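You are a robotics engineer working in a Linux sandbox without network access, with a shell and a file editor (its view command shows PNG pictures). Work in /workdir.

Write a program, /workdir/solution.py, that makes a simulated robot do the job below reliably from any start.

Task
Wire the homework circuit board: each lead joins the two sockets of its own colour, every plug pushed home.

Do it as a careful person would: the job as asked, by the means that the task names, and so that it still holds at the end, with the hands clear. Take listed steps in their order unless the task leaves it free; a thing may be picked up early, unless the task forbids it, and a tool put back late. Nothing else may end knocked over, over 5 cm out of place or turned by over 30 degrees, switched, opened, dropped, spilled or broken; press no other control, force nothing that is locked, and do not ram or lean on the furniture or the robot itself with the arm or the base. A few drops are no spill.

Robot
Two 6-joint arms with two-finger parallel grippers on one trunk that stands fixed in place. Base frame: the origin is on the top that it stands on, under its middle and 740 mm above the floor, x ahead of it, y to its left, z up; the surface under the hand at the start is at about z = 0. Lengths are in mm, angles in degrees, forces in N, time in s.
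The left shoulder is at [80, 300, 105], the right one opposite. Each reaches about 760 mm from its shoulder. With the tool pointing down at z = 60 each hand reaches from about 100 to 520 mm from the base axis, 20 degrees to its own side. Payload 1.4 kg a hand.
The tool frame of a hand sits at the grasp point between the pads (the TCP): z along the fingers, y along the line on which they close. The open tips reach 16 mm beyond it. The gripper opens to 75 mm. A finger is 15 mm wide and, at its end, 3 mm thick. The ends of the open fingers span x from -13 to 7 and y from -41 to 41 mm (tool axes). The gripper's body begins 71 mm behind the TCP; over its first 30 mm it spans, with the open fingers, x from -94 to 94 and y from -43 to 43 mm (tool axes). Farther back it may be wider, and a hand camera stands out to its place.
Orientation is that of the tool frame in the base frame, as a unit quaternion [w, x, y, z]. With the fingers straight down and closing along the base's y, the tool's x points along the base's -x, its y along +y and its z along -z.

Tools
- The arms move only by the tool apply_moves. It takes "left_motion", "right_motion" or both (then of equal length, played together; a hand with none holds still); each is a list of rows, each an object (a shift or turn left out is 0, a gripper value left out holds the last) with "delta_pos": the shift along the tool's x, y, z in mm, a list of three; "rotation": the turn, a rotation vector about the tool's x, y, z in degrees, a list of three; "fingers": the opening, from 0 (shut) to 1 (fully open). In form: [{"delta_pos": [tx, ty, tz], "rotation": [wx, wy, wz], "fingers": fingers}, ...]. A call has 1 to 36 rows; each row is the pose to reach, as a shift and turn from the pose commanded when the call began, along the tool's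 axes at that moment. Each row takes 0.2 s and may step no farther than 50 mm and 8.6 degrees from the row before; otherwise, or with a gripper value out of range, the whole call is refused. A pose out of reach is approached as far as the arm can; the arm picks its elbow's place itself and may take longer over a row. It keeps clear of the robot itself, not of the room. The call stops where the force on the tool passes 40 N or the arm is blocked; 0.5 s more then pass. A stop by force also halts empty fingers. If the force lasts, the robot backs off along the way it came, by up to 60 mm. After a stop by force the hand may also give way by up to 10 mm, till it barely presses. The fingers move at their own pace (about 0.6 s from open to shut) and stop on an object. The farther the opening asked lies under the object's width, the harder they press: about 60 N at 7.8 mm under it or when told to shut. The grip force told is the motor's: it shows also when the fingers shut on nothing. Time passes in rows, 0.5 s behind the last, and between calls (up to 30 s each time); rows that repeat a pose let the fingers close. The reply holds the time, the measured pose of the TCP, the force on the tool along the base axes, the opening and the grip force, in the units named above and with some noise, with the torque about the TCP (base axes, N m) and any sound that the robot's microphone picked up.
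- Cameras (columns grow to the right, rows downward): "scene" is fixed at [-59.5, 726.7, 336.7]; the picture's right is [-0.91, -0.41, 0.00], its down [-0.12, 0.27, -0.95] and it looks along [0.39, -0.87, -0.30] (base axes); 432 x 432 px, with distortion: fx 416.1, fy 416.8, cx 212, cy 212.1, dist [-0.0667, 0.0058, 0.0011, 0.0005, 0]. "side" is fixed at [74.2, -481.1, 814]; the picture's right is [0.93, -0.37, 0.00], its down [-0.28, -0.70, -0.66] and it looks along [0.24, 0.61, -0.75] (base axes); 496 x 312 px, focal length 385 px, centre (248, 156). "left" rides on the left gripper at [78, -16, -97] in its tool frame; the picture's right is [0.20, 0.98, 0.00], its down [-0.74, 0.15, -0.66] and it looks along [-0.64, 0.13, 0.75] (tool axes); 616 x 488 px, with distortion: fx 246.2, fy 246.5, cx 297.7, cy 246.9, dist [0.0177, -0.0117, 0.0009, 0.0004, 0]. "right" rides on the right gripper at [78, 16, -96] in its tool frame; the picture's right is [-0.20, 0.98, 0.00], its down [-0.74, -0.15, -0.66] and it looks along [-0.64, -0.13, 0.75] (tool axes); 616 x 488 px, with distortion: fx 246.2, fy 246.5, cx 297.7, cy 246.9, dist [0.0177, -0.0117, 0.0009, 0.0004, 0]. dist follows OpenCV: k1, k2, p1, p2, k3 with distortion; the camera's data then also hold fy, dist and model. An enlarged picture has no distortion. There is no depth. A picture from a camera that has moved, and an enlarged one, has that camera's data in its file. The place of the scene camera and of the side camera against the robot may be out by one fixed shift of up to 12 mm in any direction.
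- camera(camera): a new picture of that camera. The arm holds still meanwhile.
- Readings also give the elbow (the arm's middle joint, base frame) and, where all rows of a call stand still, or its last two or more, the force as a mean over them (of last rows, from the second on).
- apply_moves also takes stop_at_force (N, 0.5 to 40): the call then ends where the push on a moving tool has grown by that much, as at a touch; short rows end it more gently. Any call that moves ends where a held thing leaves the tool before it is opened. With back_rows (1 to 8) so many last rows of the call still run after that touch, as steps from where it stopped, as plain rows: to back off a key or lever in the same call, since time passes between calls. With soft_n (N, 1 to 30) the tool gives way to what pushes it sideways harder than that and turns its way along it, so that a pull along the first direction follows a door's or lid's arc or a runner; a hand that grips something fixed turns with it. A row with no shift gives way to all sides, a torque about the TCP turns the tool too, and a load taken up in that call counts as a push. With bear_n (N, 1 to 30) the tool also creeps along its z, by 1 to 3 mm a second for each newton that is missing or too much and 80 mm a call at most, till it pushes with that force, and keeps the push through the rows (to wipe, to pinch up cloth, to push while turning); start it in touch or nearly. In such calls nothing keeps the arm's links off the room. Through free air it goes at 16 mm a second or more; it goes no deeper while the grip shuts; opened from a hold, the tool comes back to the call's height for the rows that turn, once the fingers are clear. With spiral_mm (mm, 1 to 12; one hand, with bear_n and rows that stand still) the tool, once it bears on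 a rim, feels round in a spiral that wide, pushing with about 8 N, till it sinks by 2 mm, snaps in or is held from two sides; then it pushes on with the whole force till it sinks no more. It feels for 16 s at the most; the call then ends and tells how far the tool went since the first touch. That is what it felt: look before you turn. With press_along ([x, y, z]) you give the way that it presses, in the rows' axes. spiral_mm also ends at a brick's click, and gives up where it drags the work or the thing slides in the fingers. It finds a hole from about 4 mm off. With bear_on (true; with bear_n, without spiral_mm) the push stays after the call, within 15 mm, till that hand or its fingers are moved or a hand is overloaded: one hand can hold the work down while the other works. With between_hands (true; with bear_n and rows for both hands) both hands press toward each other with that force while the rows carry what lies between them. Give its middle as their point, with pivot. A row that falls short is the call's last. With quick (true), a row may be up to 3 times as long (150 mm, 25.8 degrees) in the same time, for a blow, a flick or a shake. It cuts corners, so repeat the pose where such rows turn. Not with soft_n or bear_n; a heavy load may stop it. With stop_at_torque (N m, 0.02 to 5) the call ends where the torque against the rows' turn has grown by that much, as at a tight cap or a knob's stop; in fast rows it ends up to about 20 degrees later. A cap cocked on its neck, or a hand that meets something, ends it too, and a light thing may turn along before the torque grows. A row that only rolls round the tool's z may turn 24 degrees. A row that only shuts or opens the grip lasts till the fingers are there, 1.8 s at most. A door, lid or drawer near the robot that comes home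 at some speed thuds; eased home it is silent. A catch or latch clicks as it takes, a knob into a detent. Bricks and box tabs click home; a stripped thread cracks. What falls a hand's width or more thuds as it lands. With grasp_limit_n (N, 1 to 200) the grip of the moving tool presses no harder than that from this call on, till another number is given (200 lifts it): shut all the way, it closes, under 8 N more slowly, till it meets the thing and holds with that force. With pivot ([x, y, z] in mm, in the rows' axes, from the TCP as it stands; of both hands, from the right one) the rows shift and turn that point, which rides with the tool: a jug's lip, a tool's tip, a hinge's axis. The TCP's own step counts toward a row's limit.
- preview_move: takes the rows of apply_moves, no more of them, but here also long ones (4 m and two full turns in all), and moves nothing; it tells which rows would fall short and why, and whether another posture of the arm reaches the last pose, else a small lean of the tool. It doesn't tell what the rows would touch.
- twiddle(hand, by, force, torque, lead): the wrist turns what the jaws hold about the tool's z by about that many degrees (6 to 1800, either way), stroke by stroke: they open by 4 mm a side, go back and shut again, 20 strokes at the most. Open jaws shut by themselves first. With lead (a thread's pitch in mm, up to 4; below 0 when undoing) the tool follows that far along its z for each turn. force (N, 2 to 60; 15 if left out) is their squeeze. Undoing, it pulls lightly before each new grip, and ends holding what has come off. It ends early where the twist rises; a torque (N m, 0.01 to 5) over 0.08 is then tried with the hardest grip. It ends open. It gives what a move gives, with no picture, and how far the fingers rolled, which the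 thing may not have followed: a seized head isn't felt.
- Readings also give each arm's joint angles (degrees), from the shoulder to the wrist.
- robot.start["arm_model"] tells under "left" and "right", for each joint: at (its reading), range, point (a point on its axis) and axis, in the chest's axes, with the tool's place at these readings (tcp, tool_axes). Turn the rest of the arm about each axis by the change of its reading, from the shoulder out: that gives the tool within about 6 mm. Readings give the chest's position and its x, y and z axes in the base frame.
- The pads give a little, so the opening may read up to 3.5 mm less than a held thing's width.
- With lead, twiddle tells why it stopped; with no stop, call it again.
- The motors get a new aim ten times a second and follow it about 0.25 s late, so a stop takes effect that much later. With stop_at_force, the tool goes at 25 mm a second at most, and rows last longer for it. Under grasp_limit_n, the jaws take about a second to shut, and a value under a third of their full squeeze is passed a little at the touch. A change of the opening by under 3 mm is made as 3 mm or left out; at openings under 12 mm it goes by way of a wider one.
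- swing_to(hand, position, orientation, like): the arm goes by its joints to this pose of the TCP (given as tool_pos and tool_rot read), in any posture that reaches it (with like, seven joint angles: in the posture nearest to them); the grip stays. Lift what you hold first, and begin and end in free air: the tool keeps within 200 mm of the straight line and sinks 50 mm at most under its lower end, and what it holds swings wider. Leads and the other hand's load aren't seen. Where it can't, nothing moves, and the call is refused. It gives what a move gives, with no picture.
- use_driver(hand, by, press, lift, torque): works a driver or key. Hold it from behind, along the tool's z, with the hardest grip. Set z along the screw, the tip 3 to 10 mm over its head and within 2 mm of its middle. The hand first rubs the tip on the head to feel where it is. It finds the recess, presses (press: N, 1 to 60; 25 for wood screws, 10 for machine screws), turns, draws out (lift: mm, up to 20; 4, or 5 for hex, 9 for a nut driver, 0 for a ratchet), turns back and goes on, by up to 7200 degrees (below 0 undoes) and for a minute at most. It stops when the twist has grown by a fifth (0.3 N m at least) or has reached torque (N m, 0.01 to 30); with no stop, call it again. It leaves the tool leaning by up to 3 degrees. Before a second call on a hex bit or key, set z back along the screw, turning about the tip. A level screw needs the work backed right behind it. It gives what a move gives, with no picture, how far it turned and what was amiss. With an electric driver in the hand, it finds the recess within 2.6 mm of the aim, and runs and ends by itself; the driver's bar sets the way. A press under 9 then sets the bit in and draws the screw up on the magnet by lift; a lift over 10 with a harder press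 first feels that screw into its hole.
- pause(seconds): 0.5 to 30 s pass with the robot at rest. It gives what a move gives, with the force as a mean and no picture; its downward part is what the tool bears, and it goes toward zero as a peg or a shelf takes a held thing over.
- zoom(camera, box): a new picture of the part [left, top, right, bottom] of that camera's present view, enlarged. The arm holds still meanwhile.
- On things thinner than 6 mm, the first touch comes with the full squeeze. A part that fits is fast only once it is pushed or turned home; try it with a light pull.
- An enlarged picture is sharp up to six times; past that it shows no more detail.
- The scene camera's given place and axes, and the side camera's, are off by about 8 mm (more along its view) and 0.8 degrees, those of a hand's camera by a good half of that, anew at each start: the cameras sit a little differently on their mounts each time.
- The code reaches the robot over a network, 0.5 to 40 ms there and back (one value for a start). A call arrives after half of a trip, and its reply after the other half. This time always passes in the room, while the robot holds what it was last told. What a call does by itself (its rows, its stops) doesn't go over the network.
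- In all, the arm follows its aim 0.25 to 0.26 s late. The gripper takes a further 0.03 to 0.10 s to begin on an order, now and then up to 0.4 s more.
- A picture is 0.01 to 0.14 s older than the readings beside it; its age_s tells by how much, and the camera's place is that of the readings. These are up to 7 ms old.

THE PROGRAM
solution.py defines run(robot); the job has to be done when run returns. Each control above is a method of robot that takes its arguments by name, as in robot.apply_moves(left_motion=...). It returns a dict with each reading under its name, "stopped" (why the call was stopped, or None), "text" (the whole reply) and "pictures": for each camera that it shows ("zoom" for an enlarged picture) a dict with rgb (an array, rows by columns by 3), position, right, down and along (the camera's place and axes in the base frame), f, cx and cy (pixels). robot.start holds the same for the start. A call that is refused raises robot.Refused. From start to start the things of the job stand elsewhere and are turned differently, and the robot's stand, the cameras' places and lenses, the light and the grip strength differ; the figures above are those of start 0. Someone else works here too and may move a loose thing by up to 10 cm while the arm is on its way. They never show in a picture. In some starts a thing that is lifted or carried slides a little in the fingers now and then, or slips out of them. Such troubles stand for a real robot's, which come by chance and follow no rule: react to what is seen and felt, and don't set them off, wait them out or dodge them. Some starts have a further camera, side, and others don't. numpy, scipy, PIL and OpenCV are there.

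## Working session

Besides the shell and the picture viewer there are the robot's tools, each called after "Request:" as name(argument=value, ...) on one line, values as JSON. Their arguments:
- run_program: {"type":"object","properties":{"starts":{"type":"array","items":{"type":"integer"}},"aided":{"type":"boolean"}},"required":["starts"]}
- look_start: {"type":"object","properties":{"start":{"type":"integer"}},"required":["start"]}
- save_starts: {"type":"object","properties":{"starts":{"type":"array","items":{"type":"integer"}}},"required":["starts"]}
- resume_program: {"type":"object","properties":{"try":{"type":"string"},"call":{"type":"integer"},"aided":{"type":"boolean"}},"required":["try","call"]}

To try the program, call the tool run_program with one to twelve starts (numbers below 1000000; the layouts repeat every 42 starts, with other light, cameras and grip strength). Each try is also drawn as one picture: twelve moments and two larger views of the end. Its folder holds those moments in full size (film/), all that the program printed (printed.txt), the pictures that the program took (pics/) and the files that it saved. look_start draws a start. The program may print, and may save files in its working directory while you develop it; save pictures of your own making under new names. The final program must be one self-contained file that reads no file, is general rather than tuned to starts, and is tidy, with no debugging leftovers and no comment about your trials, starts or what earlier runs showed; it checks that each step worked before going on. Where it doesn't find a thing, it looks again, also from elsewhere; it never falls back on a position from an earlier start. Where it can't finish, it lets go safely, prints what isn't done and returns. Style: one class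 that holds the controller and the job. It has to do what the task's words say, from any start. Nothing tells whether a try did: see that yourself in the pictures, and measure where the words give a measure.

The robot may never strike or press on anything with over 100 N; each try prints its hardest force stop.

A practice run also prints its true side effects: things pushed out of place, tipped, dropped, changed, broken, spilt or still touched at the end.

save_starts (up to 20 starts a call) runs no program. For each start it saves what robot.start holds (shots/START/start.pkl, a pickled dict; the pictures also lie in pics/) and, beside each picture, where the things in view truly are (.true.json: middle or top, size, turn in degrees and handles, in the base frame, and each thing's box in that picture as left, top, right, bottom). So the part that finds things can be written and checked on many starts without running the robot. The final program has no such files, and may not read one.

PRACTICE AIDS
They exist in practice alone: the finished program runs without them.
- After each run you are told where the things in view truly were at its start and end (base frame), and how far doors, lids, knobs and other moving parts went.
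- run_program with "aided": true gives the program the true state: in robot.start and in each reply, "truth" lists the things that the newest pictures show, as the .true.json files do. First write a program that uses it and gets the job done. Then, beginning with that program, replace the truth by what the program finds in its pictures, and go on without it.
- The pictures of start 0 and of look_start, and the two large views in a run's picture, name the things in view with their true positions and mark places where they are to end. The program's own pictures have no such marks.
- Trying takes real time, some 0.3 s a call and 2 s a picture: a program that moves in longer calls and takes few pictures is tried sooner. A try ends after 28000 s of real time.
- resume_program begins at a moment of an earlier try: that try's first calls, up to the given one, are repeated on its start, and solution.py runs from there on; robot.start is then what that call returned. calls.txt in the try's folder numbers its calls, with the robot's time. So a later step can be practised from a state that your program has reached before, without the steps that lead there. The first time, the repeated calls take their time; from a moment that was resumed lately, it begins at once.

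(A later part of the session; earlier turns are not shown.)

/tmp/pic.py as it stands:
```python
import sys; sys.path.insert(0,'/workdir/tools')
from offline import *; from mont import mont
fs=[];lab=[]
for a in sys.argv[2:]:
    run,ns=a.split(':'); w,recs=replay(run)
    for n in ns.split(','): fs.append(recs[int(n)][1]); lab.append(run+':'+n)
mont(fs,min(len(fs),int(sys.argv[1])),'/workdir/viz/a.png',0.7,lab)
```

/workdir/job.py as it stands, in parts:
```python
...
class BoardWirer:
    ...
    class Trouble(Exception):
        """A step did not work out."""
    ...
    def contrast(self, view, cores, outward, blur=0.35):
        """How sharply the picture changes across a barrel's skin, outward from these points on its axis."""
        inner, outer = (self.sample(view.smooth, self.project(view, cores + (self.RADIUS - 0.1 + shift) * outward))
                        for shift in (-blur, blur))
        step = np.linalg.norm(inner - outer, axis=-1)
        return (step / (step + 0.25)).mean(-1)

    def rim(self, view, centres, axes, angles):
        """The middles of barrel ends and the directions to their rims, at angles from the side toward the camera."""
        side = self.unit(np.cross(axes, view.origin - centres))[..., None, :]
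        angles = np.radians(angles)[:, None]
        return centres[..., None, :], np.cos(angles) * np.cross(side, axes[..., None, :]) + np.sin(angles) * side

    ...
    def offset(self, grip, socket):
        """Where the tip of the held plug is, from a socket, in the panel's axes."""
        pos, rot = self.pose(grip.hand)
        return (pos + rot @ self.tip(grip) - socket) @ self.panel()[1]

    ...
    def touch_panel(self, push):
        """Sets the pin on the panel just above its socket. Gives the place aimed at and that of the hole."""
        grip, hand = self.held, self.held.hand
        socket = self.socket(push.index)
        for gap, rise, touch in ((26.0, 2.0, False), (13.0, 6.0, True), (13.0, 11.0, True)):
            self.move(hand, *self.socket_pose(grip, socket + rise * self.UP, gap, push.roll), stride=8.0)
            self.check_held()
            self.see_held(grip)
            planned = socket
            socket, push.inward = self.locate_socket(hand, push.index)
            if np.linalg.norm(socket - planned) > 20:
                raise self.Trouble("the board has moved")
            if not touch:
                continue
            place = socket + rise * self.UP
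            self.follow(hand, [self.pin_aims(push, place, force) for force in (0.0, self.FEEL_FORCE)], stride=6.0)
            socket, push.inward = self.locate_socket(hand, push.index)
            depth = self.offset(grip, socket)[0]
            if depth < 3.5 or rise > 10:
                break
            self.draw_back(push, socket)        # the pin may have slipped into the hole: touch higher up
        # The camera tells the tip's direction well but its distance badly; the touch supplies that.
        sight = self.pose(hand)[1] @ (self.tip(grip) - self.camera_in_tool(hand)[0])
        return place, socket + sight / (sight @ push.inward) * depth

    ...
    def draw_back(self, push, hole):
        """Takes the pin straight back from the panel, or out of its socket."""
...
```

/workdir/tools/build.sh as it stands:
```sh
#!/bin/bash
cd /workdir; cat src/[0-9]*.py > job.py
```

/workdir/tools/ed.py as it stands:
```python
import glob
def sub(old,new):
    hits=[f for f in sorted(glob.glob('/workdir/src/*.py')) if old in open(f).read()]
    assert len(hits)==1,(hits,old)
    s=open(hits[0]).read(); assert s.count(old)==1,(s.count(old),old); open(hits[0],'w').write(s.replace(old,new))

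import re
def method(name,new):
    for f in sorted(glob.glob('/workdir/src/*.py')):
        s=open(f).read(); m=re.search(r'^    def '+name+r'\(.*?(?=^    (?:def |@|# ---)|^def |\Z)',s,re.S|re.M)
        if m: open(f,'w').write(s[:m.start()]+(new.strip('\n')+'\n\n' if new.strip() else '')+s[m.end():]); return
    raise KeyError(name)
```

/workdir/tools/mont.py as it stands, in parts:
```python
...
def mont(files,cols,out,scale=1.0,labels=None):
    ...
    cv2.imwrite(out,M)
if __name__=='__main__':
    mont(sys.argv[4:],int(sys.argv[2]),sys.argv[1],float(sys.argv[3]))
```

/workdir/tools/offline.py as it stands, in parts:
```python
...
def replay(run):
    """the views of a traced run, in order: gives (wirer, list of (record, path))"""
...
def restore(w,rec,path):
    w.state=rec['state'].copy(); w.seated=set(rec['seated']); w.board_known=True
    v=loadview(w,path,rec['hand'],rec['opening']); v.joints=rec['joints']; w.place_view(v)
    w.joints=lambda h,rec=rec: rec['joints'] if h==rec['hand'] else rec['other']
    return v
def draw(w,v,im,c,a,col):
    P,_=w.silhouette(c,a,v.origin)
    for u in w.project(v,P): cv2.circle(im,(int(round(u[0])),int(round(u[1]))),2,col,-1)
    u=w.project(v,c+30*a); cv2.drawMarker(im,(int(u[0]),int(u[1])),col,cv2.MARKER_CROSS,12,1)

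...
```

```bash
cd /workdir && awk -F'[][ ]' '$2>=425 && $2<=458' runs/041_start94/trace.txt | cut -c1-200; sed -n 440,500p runs/041_start94/calls.txt | cut -c1-100 | grep -v apply; python3 /tmp/pic.py 3 041_start94:468,487,490,497
```

```text
[429 603s]   glide right lags [5. 5. 5. 2. 2.] to [210.  86.  52.]
[433 607s]   touch right off [-1.   0.3  5.3] F [0.4, 0.5, -1.1]
[435 609s] STEP seated [1, 3, 5, 6, 7]
[446 620s]   glide right lags [1. 3. 3. 3. 2. 2. 3. 2. 4. 5. 4.] to [ 268. -401.  187.]
[448 623s] survey left [220.  80. 152.] yellow(224,71,9|1.18)
[449 623s]   inspect yellow [224.  71.] -> [225.3  71.5   6.2] 10 score 1.30 sup 1.00 true [222.2  70.6  14. ] 20 tilt 112
[450 623s]   preview left [214.  70.  17.] 27 True
[450 623s] PLAN yellow [225.  72.] left flip 0.0 skew 0.0 roll 0.0 tilt 35.0 ahead 11.2 open 25.0 cost 0.9 land None
[452 628s]   inspect yellow [225.  72.] -> [241.3  74.5   6.6] 10 score 1.05 sup 0.77 true [222.2  70.6  14. ] 20 tilt 112
[454 630s]   low look [229.4  71.4  14.5] 13 edge 0.60
[458 634s]   touch left off [ 0.1  0.4 -7.9] F [0.0, 2.1, 1.6]
448 623.0 s camera
449 623.6 s zoom
450 625.6 s preview_move
452 628.4 s zoom
454 630.1 s zoom
468 642.4 s zoom
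472 647.7 s zoom
473 647.9 s camera
475 653.1 s camera
484 664.5 s zoom
485 664.8 s camera
487 665.8 s zoom
488 666.1 s camera
490 668.3 s camera
494 671.5 s zoom
495 671.7 s camera
497 673.9 s camera
```

View /workdir/viz/a.png

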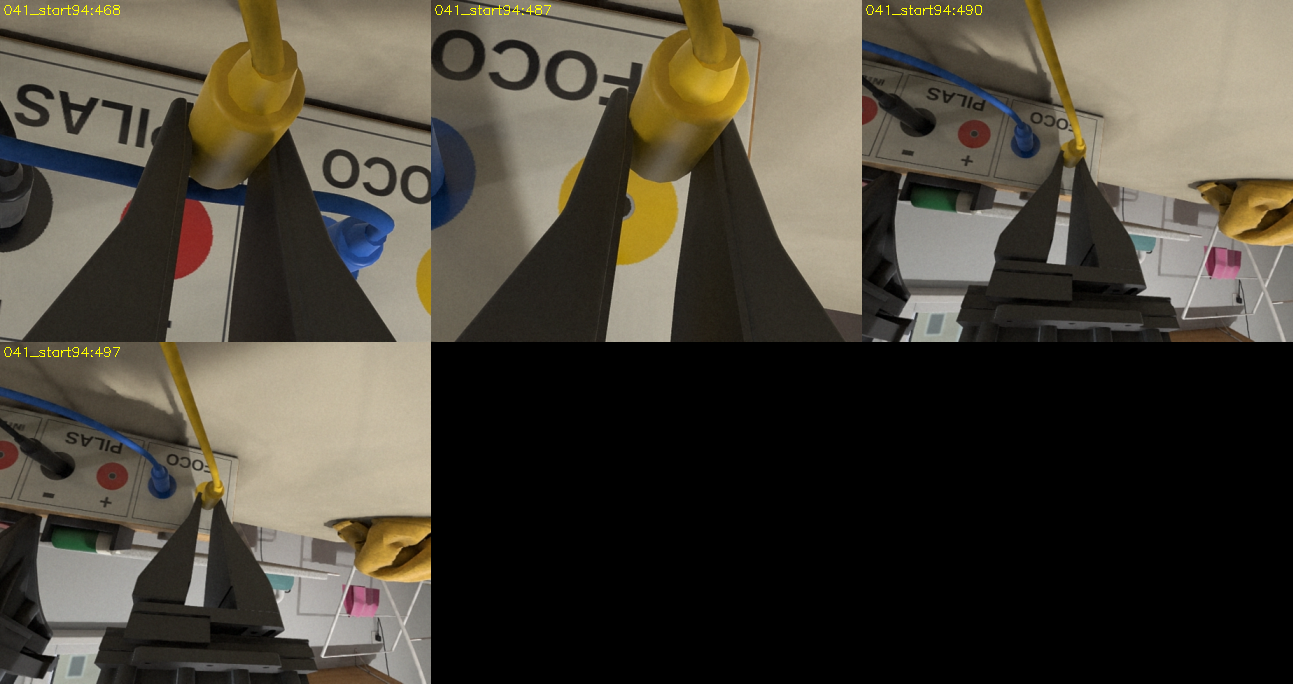

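```bash
cd /workdir && cat tools/offline.py; grep -n "see_held" -A14 tools/tracer.py | head -60; grep -n "def grasp" -A14 src/*.py; grep -n "def usual_grip" -A10 src/*.py; grep -n "def lead_in_fingers" -A8 src/*.py; grep -n "def grip_pose" -A12 src/*.py
```

```text
"""replay saved pictures as views"""
import sys,glob,json,pickle,cv2,numpy as np
sys.path.insert(0,'/workdir'); sys.path.insert(0,'/workdir/tools')
from types import SimpleNamespace
from job import BoardWirer
np.set_printoptions(precision=1,suppress=True,linewidth=170)
def wirer(start=0,cls=BoardWirer):
    st=pickle.load(open(f'/workdir/shots/{start}/start.pkl','rb'))
    return cls(SimpleNamespace(start=st))
def loadview(w,path,hand=None,opening=75.):
    d=json.load(open(path[:-4]+'.json')); hand=hand or ('left' if 'left' in path else 'right')
    place,axes=w.told_pose(d); rot=axes@w.mounts[hand][1].T; pos=place-rot@w.mounts[hand][0]
    v=SimpleNamespace(hand=hand,rgb=cv2.imread(path)[...,::-1].copy(),opening=opening,joints=w.inverse(hand,pos,rot)[0],
        lens=np.array([[d['f'],0,d['cx']],[0,d.get('fy',d['f']),d['cy']],[0,0,1.]]),dist=np.array(d.get('dist',np.zeros(5)),float),path=path)
    v.log=np.log(v.rgb.astype(np.float32)+8)
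    return w.place_view(v)

def replay(run):
    """the views of a traced run, in order: gives (wirer, list of (record, path))"""
    start=int(run.split('start')[-1]); w=wirer(0)
    try: w=BoardWirer(SimpleNamespace(start=pickle.load(open(f'/workdir/runs/{run}/points.pkl','rb'))[0]['start']))
    except Exception: w=wirer(start)
    recs=pickle.load(open(f'/workdir/runs/{run}/views.pkl','rb'))
    files=sorted((f for f in glob.glob(f'/workdir/runs/{run}/pics/*.png') if not f.split('/')[-1].startswith('000_')),key=lambda f:int(f.split('/')[-1].split('_')[0]))
    if int(run[:3])<22:
        for r in recs: r['state']=convert(w,r['state'])
    return w,{r['n']:(r,f) for r,f in zip(recs,files)}
def restore(w,rec,path):
    w.state=rec['state'].copy(); w.seated=set(rec['seated']); w.board_known=True
    v=loadview(w,path,rec['hand'],rec['opening']); v.joints=rec['joints']; w.place_view(v)
    w.joints=lambda h,rec=rec: rec['joints'] if h==rec['hand'] else rec['other']
    return v
def draw(w,v,im,c,a,col):
    P,_=w.silhouette(c,a,v.origin)
    for u in w.project(v,P): cv2.circle(im,(int(round(u[0])),int(round(u[1]))),2,col,-1)
    u=w.project(v,c+30*a); cv2.drawMarker(im,(int(u[0]),int(u[1])),col,cv2.MARKER_CROSS,12,1)

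def convert(w,st):
    st=st.copy()
    for i,h in enumerate(w.HANDS): st[i*18+15:i*18+18]+=np.radians(st[i*18:i*18+6])@w.chains[h].levers
    return st
59:    def see_held(s,g):
60:        c,a=g.centre.copy(),g.axis.copy(); f=super().see_held(g); up=np.cross([0,1,0],a)*-1
61-        s.log('  held change along %.1f up %.1f side %.1f pitch %.1f tip %.1f looks %d'%((g.centre-c)@a,(g.centre-c)@up,g.centre[1]-c[1],np.degrees(g.axis@up),f,len(g.edges))); s.saved[-1]['fit']=(g.centre.copy(),g.axis.copy()); return f
62-    def bring_to_socket(s):
63-        p=super().bring_to_socket(); s.log('  push',p.index,'roll',p.roll,'holder',s.BARE_SPOTS[p.spot],'hd %.0f'%(s.bearing(p.rot[:,1])-90),'tilt %.0f'%np.degrees(np.arccos(-p.rot[2,2])),'force %.0f'%p.force,'cost %.1f'%p.cost); return p
64-    def hold_board(s,p):
65-        ok=super().hold_board(p); o,A=s.panel(); P,R=s.pose(p.holder)
66-        s.log('  holding',(P+R@s.FINGER_OUTLINE[2]-o)@A,'F',s.reading[p.holder+'_ft_force'],'turn',s.turn_vector(R@p.rot.T),'' if ok else 'FAILED HOLD'); return ok
67-    def locate_socket(s,hand,index):
68-        before=s.socket(index); k=super().locate_socket(hand,index); s.log('  socket moved',k[0]-before,'vs filtered',k[0]-s.socket(index),'lean',np.degrees(k[1]@s.panel()[1])[1:]); return k
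69-    def offset(s,grip,socket):
70-        o=super().offset(grip,socket)
71-        if getattr(s,'_n',0)!=s.ncall:
72-            s._n=s.ncall; P,R=s.pose(grip.hand); A=s.panel()[1]; F=np.array(s.reading[grip.hand+'_ft_force'])@A
73-            s.log('    tip',sys._getframe(1).f_code.co_name[:5],o,'axis',np.degrees((R@grip.axis)@A)[1:],'F',F.round(),'lag %.0f'%np.linalg.norm(s.lag(grip.hand)))
74-        return o
src/70_plan.py:11:    def grasp(hand, colour, centre, axis):
src/70_plan.py-12-        """A plug in a hand's tool frame, its axis as taken, the edges seen of it since and the socket it is in."""
src/70_plan.py-13-        return SimpleNamespace(hand=hand, colour=colour, centre=centre, axis=axis, taken_axis=axis, edges=[],
src/70_plan.py-14-                               index=None)
src/70_plan.py-15-
src/70_plan.py-16-    def usual_grip(self, hand, colour):
src/70_plan.py-17-        """A plug as it is taken for pushing."""
src/70_plan.py-18-        rot = self.attitude(0, self.PUSH_TILT)
src/70_plan.py-19-        centre = (self.lead_in_fingers(self.PUSH_TILT), 0, self.RADIUS - self.fingertip_depth(rot)) @ rot
src/70_plan.py-20-        return self.grasp(hand, colour, centre, rot[0])
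src/70_plan.py-21-
src/70_plan.py-22-    def socket_pose(self, grip, socket, gap, roll, dip=0.0):
src/70_plan.py-23-        """The tool's pose with the pin of a held plug a gap in front of a socket, dipping by an angle."""
src/70_plan.py-24-        axes = self.panel()[1]
src/70_plan.py-25-        rot = self.attitude(self.state[-1], np.degrees(np.arctan2(grip.axis[2], -grip.axis[0])), roll)
src/70_plan.py:16:    def usual_grip(self, hand, colour):
src/70_plan.py-17-        """A plug as it is taken for pushing."""
src/70_plan.py-18-        rot = self.attitude(0, self.PUSH_TILT)
src/70_plan.py-19-        centre = (self.lead_in_fingers(self.PUSH_TILT), 0, self.RADIUS - self.fingertip_depth(rot)) @ rot
src/70_plan.py-20-        return self.grasp(hand, colour, centre, rot[0])
src/70_plan.py-21-
src/70_plan.py-22-    def socket_pose(self, grip, socket, gap, roll, dip=0.0):
src/70_plan.py-23-        """The tool's pose with the pin of a held plug a gap in front of a socket, dipping by an angle."""
src/70_plan.py-24-        axes = self.panel()[1]
src/70_plan.py-25-        rot = self.attitude(self.state[-1], np.degrees(np.arctan2(grip.axis[2], -grip.axis[0])), roll)
src/70_plan.py-26-        rot = self.turn(dip * axes[:, 1]) @ self.align(rot @ grip.axis, axes[:, 0]) @ rot
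src/70_plan.py:6:    def lead_in_fingers(self, tilt):
src/70_plan.py-7-        """How far the middle of a gripped barrel should lie ahead of the TCP."""
src/70_plan.py-8-        return 2.5 + 0.25 * np.clip(tilt, -15.0, self.PUSH_TILT)
src/70_plan.py-9-
src/70_plan.py-10-    @staticmethod
src/70_plan.py-11-    def grasp(hand, colour, centre, axis):
src/70_plan.py-12-        """A plug in a hand's tool frame, its axis as taken, the edges seen of it since and the socket it is in."""
src/70_plan.py-13-        return SimpleNamespace(hand=hand, colour=colour, centre=centre, axis=axis, taken_axis=axis, edges=[],
src/70_plan.py-14-                               index=None)
src/70_plan.py:86:    def grip_pose(self, centre, heading, tilt, ahead, roll=0.0, opening=0.0):
src/70_plan.py-87-        """The tool's pose round a lying barrel, with a fingertip on the table."""
src/70_plan.py-88-        rot = self.attitude(heading, tilt, roll)
src/70_plan.py-89-        height = self.fingertip_depth(rot, opening)
src/70_plan.py-90-        aside = (self.RADIUS - height) * np.tan(np.radians(roll))
src/70_plan.py-91-        pos = (centre - np.asarray(ahead)[..., None] * self.towards(heading)
src/70_plan.py-92-               + aside[..., None] * self.towards(heading + 90))
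src/70_plan.py-93-        pos[..., 2] = height
src/70_plan.py-94-        return pos, rot
src/70_plan.py-95-
src/70_plan.py-96-    def grip_cost(self, hand, pos, rot, opening, least_gap):
src/70_plan.py-97-        """How cramped the joints and the hand are at these grip poses and above them; infinite where too much so."""
src/70_plan.py-98-        room = np.minimum(self.solve(hand, pos, rot)[1], self.solve(hand, pos + 45 * self.UP, rot)[1])
```

```bash
cd /workdir && awk -F'[][ ]' '$2>=448 && $2<=545' runs/041_start91/trace.txt | cut -c1-170 | grep -v "socket moved"
```

```text
[448 641s]   glide right lags [9. 3. 3. 4. 3. 3. 2. 3. 3. 3. 2. 4. 4. 4.] to [ 268. -400.  193.]
[450 644s] survey left [326. 218. 152.] yellow(330,223,41|1.23)
[451 644s]   inspect yellow [330. 223.] -> [330.9 224.    6.3] 41 score 1.27 sup 1.00 true [329.9 223.4   6. ] 40 tilt 90
[451 644s] PLAN yellow [331. 224.] left flip 0.0 skew 0.0 roll 0.0 tilt 35.0 ahead 11.2 open 25.0 cost 0.0 land None
[453 650s]   inspect yellow [331. 224.] -> [329.8 225.2   6.5] 41 score 1.20 sup 1.00 true [329.9 223.4   6. ] 40 tilt 90
[455 652s]   low look [327.8 223.1   8.2] 41 edge 0.66
[458 655s]   touch left off [0.6 1.9 0.8] F [-0.1, -0.4, 2.1]
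[462 658s]   touch left off [-0.3 -1.6 -0.1] F [-0.4, 0.9, -1.4]
[466 662s]   shut 10.9 57.4
[467 664s]   picked w 10.9 57.3 held [-4.1  0.  16.1]
[468 664s]   held change along 0.3 up -2.0 side -0.2 pitch -0.8 tip 2.4 looks 1
[470 668s]   glide left lags [2. 3.] to [327. 256.  87.]
[471 668s]   held change along 0.4 up -1.3 side 0.1 pitch 1.6 tip 0.6 looks 1
[472 668s]   push 0 roll 0.0 holder [ 36. -79.  36.] hd 0 tilt 28 force 32 cost 2.8
[479 679s]   touch right off [-0.1 -0.   1.2] F [-0.9, -0.9, -0.8]
[482 683s]   holding [ 29.4 -80.3  23.4] F [-1.3, -3.2, 26.4] turn [-1.2  1.4 -0. ] 
[484 686s]   held change along -0.0 up -0.1 side -0.0 pitch -0.6 tip 0.5 looks 2
[487 687s]   held change along -0.0 up 0.0 side -0.0 pitch 0.0 tip 0.0 looks 3
[490 690s]     tip touch [-1.9 -0.7  3.4] axis [-0.2 -1.4] F [-6.  1. -3.] lag 28
[491 695s]     tip feel_ [-0.1  0.3  1.6] axis [-0.2 -1.3] F [-5. -1. -1.] lag 27
[492 700s]     tip feel_ [-0.2  0.5  0.4] axis [-0.1 -1.3] F [-4. -1.  0.] lag 27
[493 705s]     tip feel_ [-0.2  0.7 -0.7] axis [ 0.  -1.2] F [-3.  1. -0.] lag 27
[494 710s]     tip feel_ [-0.3  0.6  0.3] axis [ 0.1 -1.5] F [-4.  0.  1.] lag 27
[495 715s]     tip feel_ [-0.1 -0.8 -0.8] axis [-0.1 -1.2] F [-5.  1. -1.] lag 28
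[498 717s]   held change along -0.0 up 0.0 side -0.0 pitch 0.0 tip 0.0 looks 4
[501 719s]   held change along -0.0 up 0.1 side -0.0 pitch 0.3 tip 0.2 looks 5
[504 722s]     tip touch [-2.1  0.2  4. ] axis [-0.1 -1.3] F [-7.  1. -2.] lag 27
[505 727s]     tip feel_ [0.2 1.5 1.4] axis [-0.1 -1.2] F [-5. -0. -1.] lag 27
[506 732s]     tip feel_ [-0.2  0.1 -1.1] axis [-0.  -1.4] F [-4.  0.  1.] lag 27
[507 737s]     tip feel_ [-0.1  0.8 -0.1] axis [-0.  -1.4] F [-5.  0. -0.] lag 27
[508 742s]     tip feel_ [-0.1 -0.2  0.2] axis [-0.  -1.4] F [-2.  0. -0.] lag 27
[509 746s]     tip feel_ [-0.1 -1.  -0.2] axis [-0.3 -1.3] F [-4.  1. -0.] lag 27
[510 748s] TROUBLE the yellow plug did not go into its socket
[516 762s]   glide left lags [2. 2.] to [348. 290.  54.]
[519 765s]   touch left off [4.3 0.2 5. ] F [-0.5, -0.8, -1.0]
[521 768s] STEP seated [1, 3, 5, 6, 7]
[523 771s]   glide left lags [1. 1.] to [360. 291. 151.]
[524 771s] survey left [360. 291. 151.] yellow(366,293,43|1.19)
[525 771s]   inspect yellow [366. 293.] -> [367.2 293.4   6.2] 42 score 1.25 sup 1.00 true [367.  293.3   6. ] 42 tilt 90
[525 771s] PLAN yellow [367. 293.] left flip 0.0 skew 0.0 roll 0.0 tilt 35.0 ahead 11.2 open 25.0 cost 0.5 land None
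[527 777s]   glide left lags [1. 3.] to [360. 284.  64.]
[528 777s]   inspect yellow [367. 293.] -> [366.3 294.9   6.3] 43 score 1.17 sup 1.00 true [367.  293.3   6. ] 42 tilt 90
[530 779s]   low look [362.6 291.8   8. ] 43 edge 0.65
[533 782s]   touch left off [-0.8  2.5 -0.5] F [-3.1, 1.8, 1.9]
[537 786s]   shut 10.7 56.8
[538 787s]   picked w 12.2 0.1 held [-2.9 -0.  14.8]
[539 787s]   held change along -1.8 up -1.4 side -1.0 pitch 1.7 tip 2.1 looks 1
[541 792s]   glide left lags [1. 4.] to [331. 256.  84.]
[542 792s]   held change along -2.0 up -2.8 side -0.7 pitch -3.6 tip 5.2 looks 1
[543 792s]   push 0 roll 0.0 holder [ 36. -79.  36.] hd 0 tilt 28 force 32 cost 2.8
```

```bash
cd /workdir && cat > /tmp/heldpic.py <<'E'
import sys; sys.path.insert(0,'/workdir/tools')
from offline import *; from mont import mont
fs=[];lab=[]
for a in sys.argv[2:]:
    run,ns=a.split(':'); w,recs=replay(run)
    for n in ns.split(','):
        r,f=recs[int(n)]; v=restore(w,r,f); im=cv2.imread(f)
        if 'fit' in r:
            pos,rot=v.tool; c,ax=r['fit']; draw(w,v,im,pos+rot@c,rot@ax,(0,255,0))
        p=f'/tmp/h_{run}_{n}.png'; cv2.imwrite(p,im); fs.append(p); lab.append(run+':'+n)
mont(fs,min(len(fs),int(sys.argv[1])),'/workdir/viz/a.png',0.7,lab)
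E
awk -F'[][ ]' '$2>=600 && $2<=900' runs/041_start107/trace.txt | cut -c1-170 | grep -v "socket moved" | grep -v glide | grep -E "PLAN|inspect|picked|held|tip touch|TROUBLE|pushed|low look" | head -70;  python3 /tmp/heldpic.py 3 041_start94:468,487,516 041_start91:468,487,674
```

```text
[601 851s]     tip touch [-2.5 -1.5  4.4] axis [-0.3 -1.4] F [-8.  1. -2.] lag 25
[610 887s]   held change along 0.8 up 3.0 side 0.9 pitch 0.8 tip 3.6 looks 1
[611 887s]    pushed False snap False at 13 N grip 57.7
[616 891s]   held change along -0.0 up -0.0 side -0.0 pitch -0.2 tip 0.1 looks 2
[619 892s]   held change along -0.0 up 0.2 side -0.0 pitch 0.8 tip 0.6 looks 3
[622 894s]     tip touch [19.1 -1.  22.6] axis [1.7 3.5] F [-3.  3. -2.] lag 1
[626 897s]   held change along -1.3 up 6.0 side -0.0 pitch 24.5 tip 19.2 looks 4
[629 902s]     tip touch [18.3 -3.1 20.3] axis [0.8 3.5] F [-1.  0. -1.] lag 6
[635 929s] TROUBLE the red plug did not go into its socket
[654 956s]   inspect red [267. 140.] -> [267.9 141.1   6. ] 30 score 1.15 sup 0.90 true [267.4 142.2   6. ] 27 tilt 89
[654 956s] PLAN red [268. 141.] left flip 0.0 skew 0.0 roll 0.0 tilt 35.0 ahead 13.2 open 25.0 cost 0.3 land None
[657 963s]   inspect red [268. 141.] -> [270.2 144.    5.9] 29 score 0.96 sup 0.90 true [267.4 142.2   6. ] 27 tilt 89
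[659 965s]   low look [270.1 144.9   6.5] 29 edge 0.64
[667 973s]   picked w 10.6 57.0 held [-2.3 -0.  15.2]
[668 973s]   held change along -3.6 up 0.9 side -0.2 pitch -3.1 tip 3.8 looks 1
[671 978s]   held change along -0.0 up -0.0 side -0.0 pitch -0.2 tip 0.1 looks 2
[683 994s]   held change along -0.0 up 0.1 side -0.0 pitch 0.3 tip 0.2 looks 3
[686 995s]   held change along -0.0 up -0.1 side -0.0 pitch -0.2 tip 0.2 looks 4
[689 998s]     tip touch [-1.8  0.   4. ] axis [-0.2 -0.7] F [-4.  0.  0.] lag 25
[692 1009s]    pushed True snap True at 9 N grip 57.3
[713 1034s]   inspect red [ 250. -313.] -> None true [ 297.5 -156.9    8. ] 152 tilt 79
[714 1034s]   inspect red [ 296. -151.] -> [ 296.1 -150.9    6.1] -97 score 1.22 sup 0.90 true [ 297.5 -156.9    8. ] 152 tilt 79
[714 1034s] PLAN red [ 296. -151.] left flip 0.0 skew 0.0 roll 0.0 tilt 35.0 ahead 11.2 open 25.0 cost 0.2 land None
[718 1048s]   inspect red [ 296. -151.] -> [ 299.8 -162.3    5.4] -93 score 1.04 sup 0.97 true [ 297.5 -156.9    8. ] 152 tilt 79
[720 1049s]   low look [ 297.7 -152.3    8. ] -95 edge 0.57
[728 1058s]   picked w 10.8 56.9 held [-1.7  0.  13.8]
[729 1058s]   held change along -2.4 up 0.6 side -0.4 pitch 5.4 tip 4.3 looks 1
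[729 1058s] TROUBLE the red plug cannot be pushed in as it is held
[751 1084s]   inspect red [254. -95.] -> [254.7 -94.8   6.3] -135 score 1.30 sup 1.00 true [249.9 -99.5  10. ] 119 tilt 69
[751 1084s] PLAN red [255. -95.] left flip 0.0 skew 0.0 roll 0.0 tilt 30.0 ahead 10.0 open 25.0 cost 1.4 land None
[755 1096s]   inspect red [255. -95.] -> [ 256.1 -105.6    6. ] 145 score 0.89 sup 0.61 true [249.9 -99.5  10. ] 119 tilt 69
[755 1096s] TROUBLE the red plug does not lie as it was seen
[759 1101s]   inspect red [252. -98.] -> [251.6 -98.4   6.3] -137 score 1.30 sup 0.97 true [249.9 -99.5  10. ] 119 tilt 69
[759 1101s] PLAN red [252. -98.] left flip 0.0 skew 0.0 roll 0.0 tilt 12.0 ahead 7.5 open 25.0 cost 2.5 land (array([ 293., -123.,   17.]), -117)
[761 1109s]   inspect red [252. -98.] -> [249.9 -99.2   5.9] -128 score 0.98 sup 0.74 true [249.9 -99.5  10. ] 119 tilt 69
[763 1110s]   low look [254.8 -94.3  10. ] -130 edge 0.42
[772 1120s]   picked w 11.2 57.2 held [-4.7  0.  11.4]
[793 1142s]   inspect red [ 291. -128.] -> [ 290.9 -127.3    6.3] -124 score 1.30 sup 1.00 true [ 289.5 -133.    11. ] 150 tilt 67
[793 1142s] PLAN red [ 291. -127.] right flip 180.0 skew 0.0 roll 0.0 tilt 2.0 ahead 3.0 open 25.0 cost 2.1 land (array([254., -98.,  16.]), 241)
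[795 1151s]   inspect red [ 291. -127.] -> [ 288.9 -124.2    6.5] -121 score 1.28 sup 0.94 true [ 289.5 -133.    11. ] 150 tilt 67
[797 1152s]   low look [ 285.  -128.5   14.5] -121 edge 0.65
[810 1164s]   picked w 10.8 57.3 held [-2.2 -0.   7.8]
[820 1176s]   inspect red [ 253. -109.] -> [ 253.2 -108.3    6.2] -137 score 1.30 sup 1.00 true [ 250.1 -111.6    9. ] 140 tilt 73
[820 1176s] PLAN red [ 253. -108.] left flip 0.0 skew 0.0 roll 0.0 tilt 30.0 ahead 12.0 open 25.0 cost 2.4 land None
[829 1190s]   inspect red [ 253. -108.] -> [ 249.1 -112.8    5.8] -131 score 0.67 sup 0.81 true [ 250.1 -111.6    9. ] 140 tilt 73
[831 1192s]   low look [ 249.  -116.2    4.2] -138 edge 0.44
[849 1208s]   picked w 10.6 57.0 held [-5.1  0.  17. ]
[850 1208s]   held change along -2.0 up 7.3 side 0.2 pitch -0.0 tip 7.5 looks 1
[855 1216s]   held change along -0.0 up -0.4 side -0.0 pitch -1.6 tip 1.2 looks 2
[867 1233s]   held change along -0.0 up -0.2 side 0.0 pitch -0.7 tip 0.6 looks 3
[870 1234s]   held change along -0.0 up 0.4 side -0.0 pitch 1.5 tip 1.1 looks 4
[873 1236s]     tip touch [-2.6 -0.9  4.5] axis [-0.5 -1.1] F [-3.  0. -0.] lag 23
[881 1264s]   held change along -0.0 up 0.2 side -0.0 pitch 0.8 tip 0.6 looks 5
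[884 1265s]   held change along -0.0 up 0.0 side -0.0 pitch 0.0 tip 0.0 looks 6
[887 1267s]     tip touch [-2.3  0.3  4.8] axis [-0.2 -1. ] F [-4. -1. -0.] lag 23
[893 1294s] TROUBLE the red plug did not go into its socket
```

View /workdir/viz/a.png

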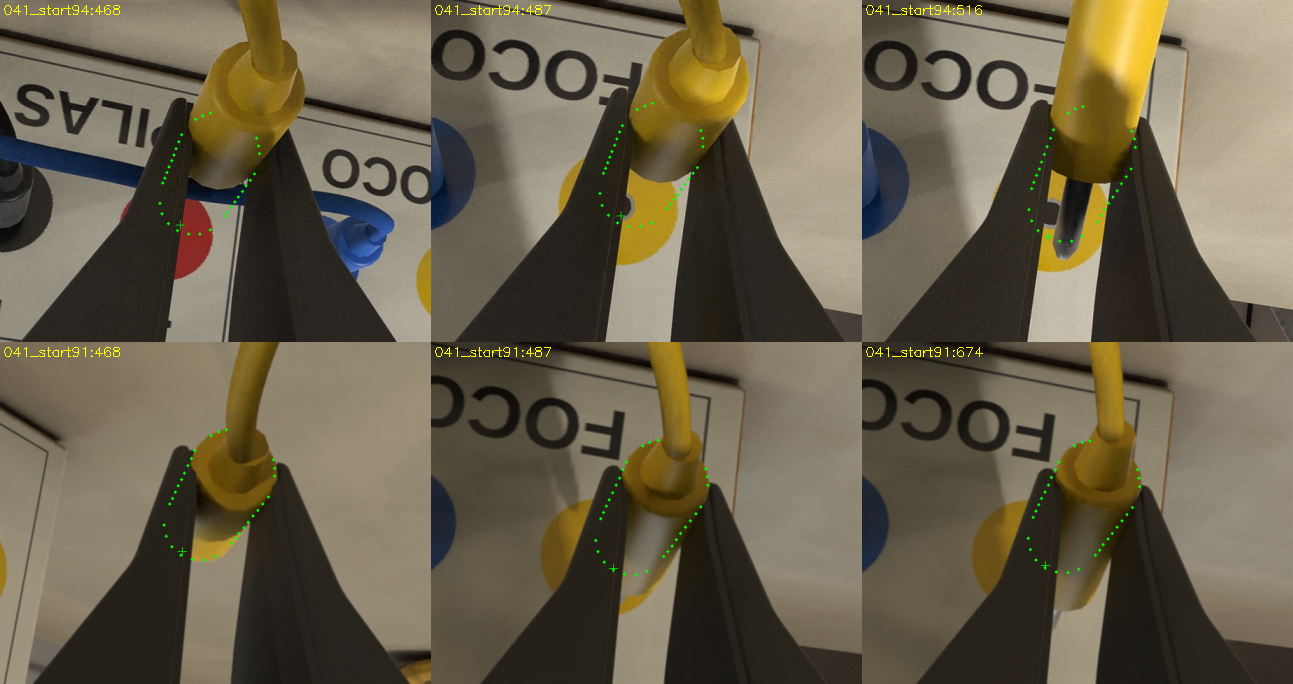

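```bash
cd /workdir && cat > /tmp/rimstat.py <<'E'
import sys; sys.path.insert(0,'/workdir/tools')
from offline import *
from multiprocessing import Pool
def one(run):
    out=[]
    try: w,recs=replay(run)
    except Exception as e: return out
    for n,(r,f) in recs.items():
        if 'fit' in r and isinstance(r['fit'],tuple) and 'zoom' in f:
            v=restore(w,r,f); v.smooth=cv2.GaussianBlur(v.log,(0,0),1.5)
            pos,rot=v.tool; c,ax=r['fit']; c=pos+rot@c; ax=rot@ax
            k=w.contrast(v,*w.rim(v,(c+w.REAR*ax)[None],ax,np.arange(-150,151,10)))[0]
            out.append((k,run,n))
    return out
if __name__=='__main__':
    runs=[p.split('/')[-1] for q in ('033','038','041') for p in sorted(glob.glob(f'/workdir/runs/{q}_*'))]
    with Pool(4) as P: res=sum(P.map(one,runs),[])
    res.sort(); pickle.dump(res,open('/tmp/rimstat.pkl','wb'))
    print(len(res),np.percentile([r[0] for r in res],[1,2,5,10,50])*100)
    for r in res[:45]: print('%.2f'%r[0],r[1],r[2],end=' | ')
E
grep -n "smooth" src/*.py | head; nproc; time python3 /tmp/rimstat.py
echo; cat runs/0{27,28,33,38,41}_*/trace.txt | grep "tip touch" | sed 's/.*tip touch \[ *\([-0-9.]*\) .*lag \([0-9]*\)/\1 \2/' | awk '$1>3.5' | sort -n | awk '{printf "%s/%s ",$1,$2}'
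```

```text
src/50_plugs.py:51:        view.smooth = log
src/55_close.py:5:        inner, outer = (self.sample(view.smooth, self.project(view, cores + (self.RADIUS - 0.1 + shift) * outward))
2
1269 [52.3 56.  60.  63.  72.5]
0.37 033_start52 184 | 0.39 041_start107 729 | 0.43 033_start53 504 | 0.46 033_start53 489 | 0.47 033_start53 494 | 0.50 033_start59 706 | 0.50 041_start107 626 | 0.51 033_start56 268 | 0.51 041_start94 472 | 0.52 041_start107 616 | 0.52 033_start53 497 | 0.52 033_start53 480 | 0.52 041_start94 487 | 0.52 041_start107 619 | 0.52 041_start94 494 | 0.53 038_start66 582 | 0.54 041_start107 610 | 0.54 033_start53 477 | 0.54 041_start94 484 | 0.55 033_start59 139 | 0.55 041_start94 468 | 0.55 033_start53 399 | 0.55 033_start55 177 | 0.56 033_start59 309 | 0.56 033_start59 613 | 0.56 033_start55 117 | 0.56 041_start89 135 | 0.56 038_start71 102 | 0.56 041_start107 124 | 0.56 041_start85 178 | 0.57 033_start53 371 | 0.57 033_start59 778 | 0.57 033_start55 120 | 0.57 041_start89 138 | 0.57 033_start53 428 | 0.57 041_start107 114 | 0.57 033_start53 465 | 0.57 041_start90 95 | 0.57 038_start66 596 | 0.57 041_start108 152 | 0.57 038_start66 579 | 0.57 041_start87 143 | 0.58 038_start65 1030 | 0.58 041_start94 187 | 0.58 038_start65 938 | 
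3.6/18 3.7/19 4.2/17 4.8/19 5.6/17 5.8/15 6./17 6.3/17 12./4 16.9/1 17./2 17.6/4 18.3/6 18.5/2 19.1/1 21.5/2 
real	0m10.929s
user	0m20.342s
sys	0m0.772s
```

```bash
cd /workdir && python3 - <<'E'
import sys; sys.path.insert(0,'tools')
from ed import *
sub('''            depth = self.offset(grip, socket)[0]
            if depth < 3.5 or rise > 10:
''','''            depth = self.offset(grip, socket)[0]
            if depth > 9.0:
                self.draw_back(push, socket)
                raise self.Trouble(f"the pin of the {grip.colour} plug did not meet the panel")
            if depth < 3.5 or rise > 10:
''')
E
bash tools/build.sh; grep -n "Refused" -B6 -A6 job.py | head -80; cat tools/stub.py; grep -n "def resumed" -A25 tools/tracer.py
```

```text
344-    # ------------------------------------------------------------------ motion
345-
346-    def command(self, name, **arguments):
347-        """Calls a control that replies with readings, and keeps those."""
348-        try:
349-            self.reading = getattr(self.robot, name)(**arguments)
350:        except self.robot.Refused as refusal:
351-            raise self.Trouble(f"{name} was refused: {refusal}") from refusal
352-        self.snapped |= "snap" in str(self.reading.get("heard"))
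353-        if self.reading["stopped"]:
354-            self.aims.update({hand: self.joints(hand) for hand in self.HANDS if hand + "_motion" in arguments})
355-        return self.reading
356-
--
389-        if self.foot_gap(pos, rot) > 70:
390-            return True
391-        start, goal = self.joints(hand), self.solve(hand, pos - 4 * self.UP, rot)[0]
392-        path = np.vstack([np.linspace(start, self.raised(hand, goal, 150.0, 0.0), 6)[1:], goal])
393-        try:
394-            return "body" not in self.robot.preview_move(**{hand + "_motion": self.rows(hand, path, start)})["text"]
395:        except self.robot.Refused:
396-            return False
397-
398-    def follow(self, hand, route, stride=35.0, opening=None, start=None):
399-        """Moves through joint-space waypoints, by default counted from where the arm is read to be."""
400-        start = self.joints(hand) if start is None else start
401-        self.play(hand, self.sample_path(hand, [start] + list(route), stride), start, opening)
import sys; sys.path.insert(0,'/workdir/tools')
from tracer import *
def run(robot):
    w=Trace(robot); w.patience=12; w.go()
103:def resumed(robot,run,n,cls=None):
104-    """a Trace at the state that a traced run had at its STEP after call n"""
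105-    pts=pickle.load(open(f'/workdir/runs/{run}/points.pkl','rb'))
106-    class R:
107-        start=pts[0]['start']; Refused=robot.Refused
108-        def __getattr__(w,name): return getattr(robot,name)
109-    s=(cls or Trace)(R()); s.reading=robot.start; s.points[0]=pts[0]
110-    s.__dict__.update({k:v for k,v in pts[n].items() if k!='start'}); s.mess=np.float32(s.mess); s.ncall=n
111-    return s
```

```bash
cd /workdir && cat src/20_motion.py
```

```text
    # ------------------------------------------------------------------ clearance

    @staticmethod
    def hand_hull():
        """Balls round the hand as rows of x, y, z, radius and the side of the finger that carries them."""
        finger = [(3, 1.5, 13, 2), (-3, 1.5, 13, 2), (2, 3, 2, 4), (-15, 3, 2, 4), (0, 5, -12, 6),
                  (-16, 5, -12, 6), (-29, 5, -12, 6), (-3, 9, -28, 9), (-24, 9, -28, 9), (-43, 9, -28, 9),
                  (-8, 13, -47, 14), (-36, 16, -47, 14), (-62, 22, -45, 12), (-82, 30, -55, 12)]
        balls = [(x, side * y, z, r, side) for x, y, z, r in finger for side in (-1, 1)]
        balls += [(x, y, -82, 19, 0) for x in (-12, -44, -76) for y in (-32, 0, 32)]
        balls += [(-44, 0, z, 34, 0) for z in (-120, -165, -205, -240)]
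        balls += [(10, 0, -125, 16, 0), (45, 0, -115, 20, 0), (84, -14, -103, 17, 0), (84, 14, -103, 17, 0)]
        return np.array(balls, float)

    def hull_points(self, pos, rot, opening):
        local = self.hull[:, :3] + np.multiply.outer(np.multiply.outer(opening, self.hull[:, 4]), [0, 0.5, 0])
        return np.asarray(pos)[..., None, :] + local @ np.swapaxes(rot, -1, -2)

    @staticmethod
    def box_distance(points, low, high):
        outside = np.maximum(np.asarray(low) - points, points - np.asarray(high))
        return np.linalg.norm(np.maximum(outside, 0), axis=-1) + np.minimum(outside.max(-1), 0)

    def foot_distance(self, points):
        """Distance from points to the pole in the robot's middle and to the feet of its arms."""
        gaps = [self.box_distance(points, (-45, -45, -50), (45, 45, 900))]
        for chain in self.chains.values():
            foot = chain.points[0] * (1, 1, 0)
            gaps.append(self.box_distance(points, foot - (60, 45, 50), foot + (45, 45, 150)))
        return np.min(gaps, axis=0)

    def foot_gap(self, pos, rot):
        return (self.foot_distance(self.hull_points(pos, rot, 25.0)) - self.hull[:, 3]).min(-1)

    def obstacle_distance(self, points, body=True):
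        """Distance from points to the board, the things on it, the plugs in it, the robot's feet and their plates."""
        gaps = [self.foot_distance(points)]
        gaps += [self.box_distance(points - chain.points[0] * (1, 1, 0), (-40, -102, -50), (38, 102, 12))
                 for chain in self.chains.values()]
        if self.board_known:
            origin, axes = self.panel()
            local = (points - origin) @ axes
            boxes = [self.BODY] * body + self.FITTINGS + self.plug_boxes()
            gaps += [self.box_distance(local, low, high) for low, high in boxes]
        return np.min(gaps, axis=0)

    def plug_boxes(self):
        return [(self.SOCKETS[i] + (-36, -6, -6), self.SOCKETS[i] + (0, 6, 6)) for i in self.seated]

    def clearance(self, pos, rot, opening, body=True):
        """Room between the hand at these poses and the fixed obstacles."""
        return (self.obstacle_distance(self.hull_points(pos, rot, opening), body) - self.hull[:, 3]).min(-1)

    def arm_balls(self, hand, joints):
        """Centres and radii of balls round a whole arm."""
        pos, rot, places, _ = self.true_pose(hand, joints, links=True)
        steps = np.linspace(0, 1, 6)[:, None]
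        links = [places[..., i:i + 1, :] * (1 - steps) + places[..., i + 1:i + 2, :] * steps for i in (1, 2)]
        centres = np.concatenate([self.hull_points(pos, rot, 30.0)] + links, -2)
        return centres, np.r_[self.hull[:, 3] + 4, [45.0] * 12]

    def arm_gap(self, hand, joints, other_joints=None):
        """Room between one arm at these joint angles and the other arm, by default where it stands."""
        other = self.other(hand)
        mine, radii = self.arm_balls(hand, joints)
        theirs, their_radii = self.arm_balls(other, self.joints(other) if other_joints is None else other_joints)
        gaps = np.linalg.norm(mine[..., None, :] - theirs, axis=-1) - radii[:, None] - their_radii
        return gaps.min((-1, -2))

    # ------------------------------------------------------------------ motion

    def command(self, name, **arguments):
        """Calls a control that replies with readings, and keeps those."""
        try:
            self.reading = getattr(self.robot, name)(**arguments)
        except self.robot.Refused as refusal:
            raise self.Trouble(f"{name} was refused: {refusal}") from refusal
        self.snapped |= "snap" in str(self.reading.get("heard"))
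        if self.reading["stopped"]:
            self.aims.update({hand: self.joints(hand) for hand in self.HANDS if hand + "_motion" in arguments})
        return self.reading

    def sample_path(self, hand, route, stride):
        """Joint angles along a route, at most a stride (mm) and a lawful turn apart."""
        path = []
        for start, end in zip(route, route[1:]):
            fine = np.linspace(start, end, 21)
            pos, rot = self.forward(hand, fine)
            shift = np.linalg.norm(np.diff(pos, axis=0), axis=1).max() * 20
            turn = np.linalg.norm(self.turn_vector(rot[1:] @ np.swapaxes(rot[:-1], 1, 2)), axis=1).max() * 20
            count = int(np.ceil(max(shift / stride, turn / min(7.5, stride / 3), 1)))
            path += list(np.linspace(start, end, count + 1)[1:]) + [end]
        return np.array(path[:-1])

    def rows(self, hand, path, last):
        """Postures as rows of a move, counted from a posture that stands for the present aim."""
        origin, axes = self.forward(hand, last)
        pos, rot = self.forward(hand, path)
        return [{"delta_pos": shift.tolist(), "rotation": turn.tolist()}
                for shift, turn in zip((pos - origin) @ axes, self.turn_vector(axes.T @ rot))]

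    def play(self, hand, path, last, opening=None):
        for first in range(0, len(path), 22):
            chunk = path[first:first + 22]
            rows = self.rows(hand, chunk, last)
            if opening is not None:
                rows[0]["fingers"] = opening / self.FULL_OPENING
            reply = self.command("apply_moves", **{hand + "_motion": rows})
            if reply["stopped"]:
                raise self.Trouble(f"the {hand} hand was {reply['stopped']}")
            last = self.aims[hand] = chunk[-1]

    def permitted(self, hand, pos, rot):
        """Whether the robot, which keeps its arms off its own body, lets a hand come down to a pose."""
        if self.foot_gap(pos, rot) > 70:
            return True
        start, goal = self.joints(hand), self.solve(hand, pos - 4 * self.UP, rot)[0]
        path = np.vstack([np.linspace(start, self.raised(hand, goal, 150.0, 0.0), 6)[1:], goal])
        try:
            return "body" not in self.robot.preview_move(**{hand + "_motion": self.rows(hand, path, start)})["text"]
        except self.robot.Refused:
            return False

    def follow(self, hand, route, stride=35.0, opening=None, start=None):
        """Moves through joint-space waypoints, by default counted from where the arm is read to be."""
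        start = self.joints(hand) if start is None else start
        self.play(hand, self.sample_path(hand, [start] + list(route), stride), start, opening)

    def move(self, hand, pos, rot, stride=15.0, opening=None):
        """A short, direct move to a true pose."""
        joints, room = self.solve(hand, pos, rot)
        if room < -20:
            raise self.Trouble(f"the {hand} hand cannot reach {np.round(pos)}")
        limits = self.chains[hand].limits
        self.follow(hand, [np.clip(joints, limits[:, 0] + 0.5, limits[:, 1] - 0.5)], stride, opening)

    def shift(self, hand, by, stride=15.0, opening=None):
        pos, rot = self.pose(hand)
        self.move(hand, pos + by, rot, stride, opening)

    def exert(self, hand, force=(0.0, 0.0, 0.0), point=(0.0, 0.0, 0.0), goal=None):
        """Aims the soft joints so that at a posture, by default the present one, the hand exerts this force."""
        goal = self.joints(hand) if goal is None else goal
        aim = goal + self.strain(hand, goal, np.array(force), np.array(point))
        self.follow(hand, [aim], stride=12.0, start=self.aims[hand])

    def lag(self, hand):
        """Where the tool is, from where it is aimed."""
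        return self.read_pose(hand)[0] - self.forward(hand, self.aims[hand])[0]

    def relax(self, hand):
        """Takes the load off a hand where it stands."""
        for _ in range(2):
            if np.linalg.norm(self.lag(hand)) > 4.0:
                self.exert(hand)

    def raised(self, hand, joints, height, retreat):
        """A posture like this one, drawn back from the board and at least so high, with the elbow still bent."""
        chain, (pos, rot) = self.chains[hand], self.true_pose(hand, joints)
        pos = np.r_[pos[:2], max(pos[2], height)] - retreat * self.panel()[1][:, 0]
        inward = self.unit((chain.points[0] - pos) * (1, 1, 0))
        for lifted, room in zip(*self.solve(hand, pos + np.outer((0, 15, 30, 50), inward), np.array([rot] * 4))):
            if room > -60 and lifted[2] > 30:
                return np.clip(lifted, chain.limits[:, 0] + 2, chain.limits[:, 1] - 2)
        return joints

    def route_to(self, hand, goal, lowest, opening=None):
        """Joint-space waypoints that reach a posture clear of everything, or None."""
        start, opening = self.joints(hand), self.width(hand) if opening is None else opening
        best, best_room = None, -np.inf
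        for height in (lowest, 110.0, 150.0, 180.0):
            for back_out, back_in in ((0, 0), (50, 0), (0, 50), (50, 50), (110, 110), (-50, -50), (-90, -90)):
                route = [self.raised(hand, start, height, back_out), self.raised(hand, goal, height, back_in), goal]
                path = np.vstack([start, self.sample_path(hand, [start] + route, 12.0)])
                pos, rot = self.true_pose(hand, path)
                above = (self.hull_points(pos, rot, opening)[..., 2] - self.hull[:, 3]).min(-1) - 12
                gaps = np.minimum(self.clearance(pos, rot, opening), self.arm_gap(hand, path))
                if self.held and self.held.hand == hand:
                    gaps = np.minimum(gaps, self.obstacle_distance(pos + rot @ self.tip(self.held)))
                # Near its two ends the path need not be clearer than these ends are.
                ends = [np.linalg.norm(pos - pos[i], axis=1) + 2 * np.abs(path - path[i]).max(1) for i in (0, -1)]
                room = min((gap - np.minimum.reduce([np.full(len(path), wanted), gap[0] - 2 + 0.1 * ends[0],
                                                     gap[-1] - 2 + 0.1 * ends[1]])).min()
                           for gap, wanted in ((gaps, 22.0), (above, 14.0)))
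                if room >= 0:
                    return route
                if room > best_room:
                    best, best_room = route, room
        return best if best_room > -10 else None

    def glide(self, hand, route, stride, opening):
        """Follows a route through free air. A hand that has been among the leads goes in stages, and back if held."""
        start = self.joints(hand)
        path = np.vstack([start, self.sample_path(hand, [start] + route, stride)])
        way = np.cumsum(np.linalg.norm(np.diff(self.forward(hand, path)[0], axis=0), axis=1))
        stages = way // 60 * (hand in self.leeway)
        for stage in np.unique(stages):
            rows = 1 + np.flatnonzero(stages == stage)
            self.play(hand, path[rows], path[rows[0] - 1], opening)
            if np.linalg.norm(self.lag(hand)) > self.leeway.get(hand, np.inf):
                self.leeway[hand] += 4.0
                self.play(hand, path[rows[-1] - 1::-1], path[rows[-1]])
                raise self.Trouble(f"something holds the {hand} hand back")

    def snagged(self, hand):
        return self.leeway.get(hand, 0.0) > self.LEEWAY

    def travel(self, hand, pos, rot, lowest=60.0, stride=35.0, opening=None):
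        """Goes to a true pose by way of free air."""
        goal, room = self.solve(hand, pos, rot)
        route = self.route_to(hand, goal, lowest, opening) if room > 0 else None
        if route is None:
            raise self.Trouble(f"no free way for the {hand} hand to {np.round(pos)}")
        self.glide(hand, route, stride, opening)

    def set_jaws(self, hand, opening):
        self.command("apply_moves", **{hand + "_motion": [{"fingers": opening / self.FULL_OPENING}] * 2})

    def parking(self, hand):
        side = 1 if hand == "left" else -1
        return np.array([270.0, side * 400.0, 190.0]), self.attitude(side * 20, 20)

    def parked(self, hand):
        return np.linalg.norm(self.pose(hand)[0] - self.parking(hand)[0]) < 30

    def park(self, hand):
        """Takes a hand out to its own side."""
        if not self.parked(hand):
            self.travel(hand, *self.parking(hand), lowest=110.0, stride=45.0)
            self.leeway.pop(hand, None)
```

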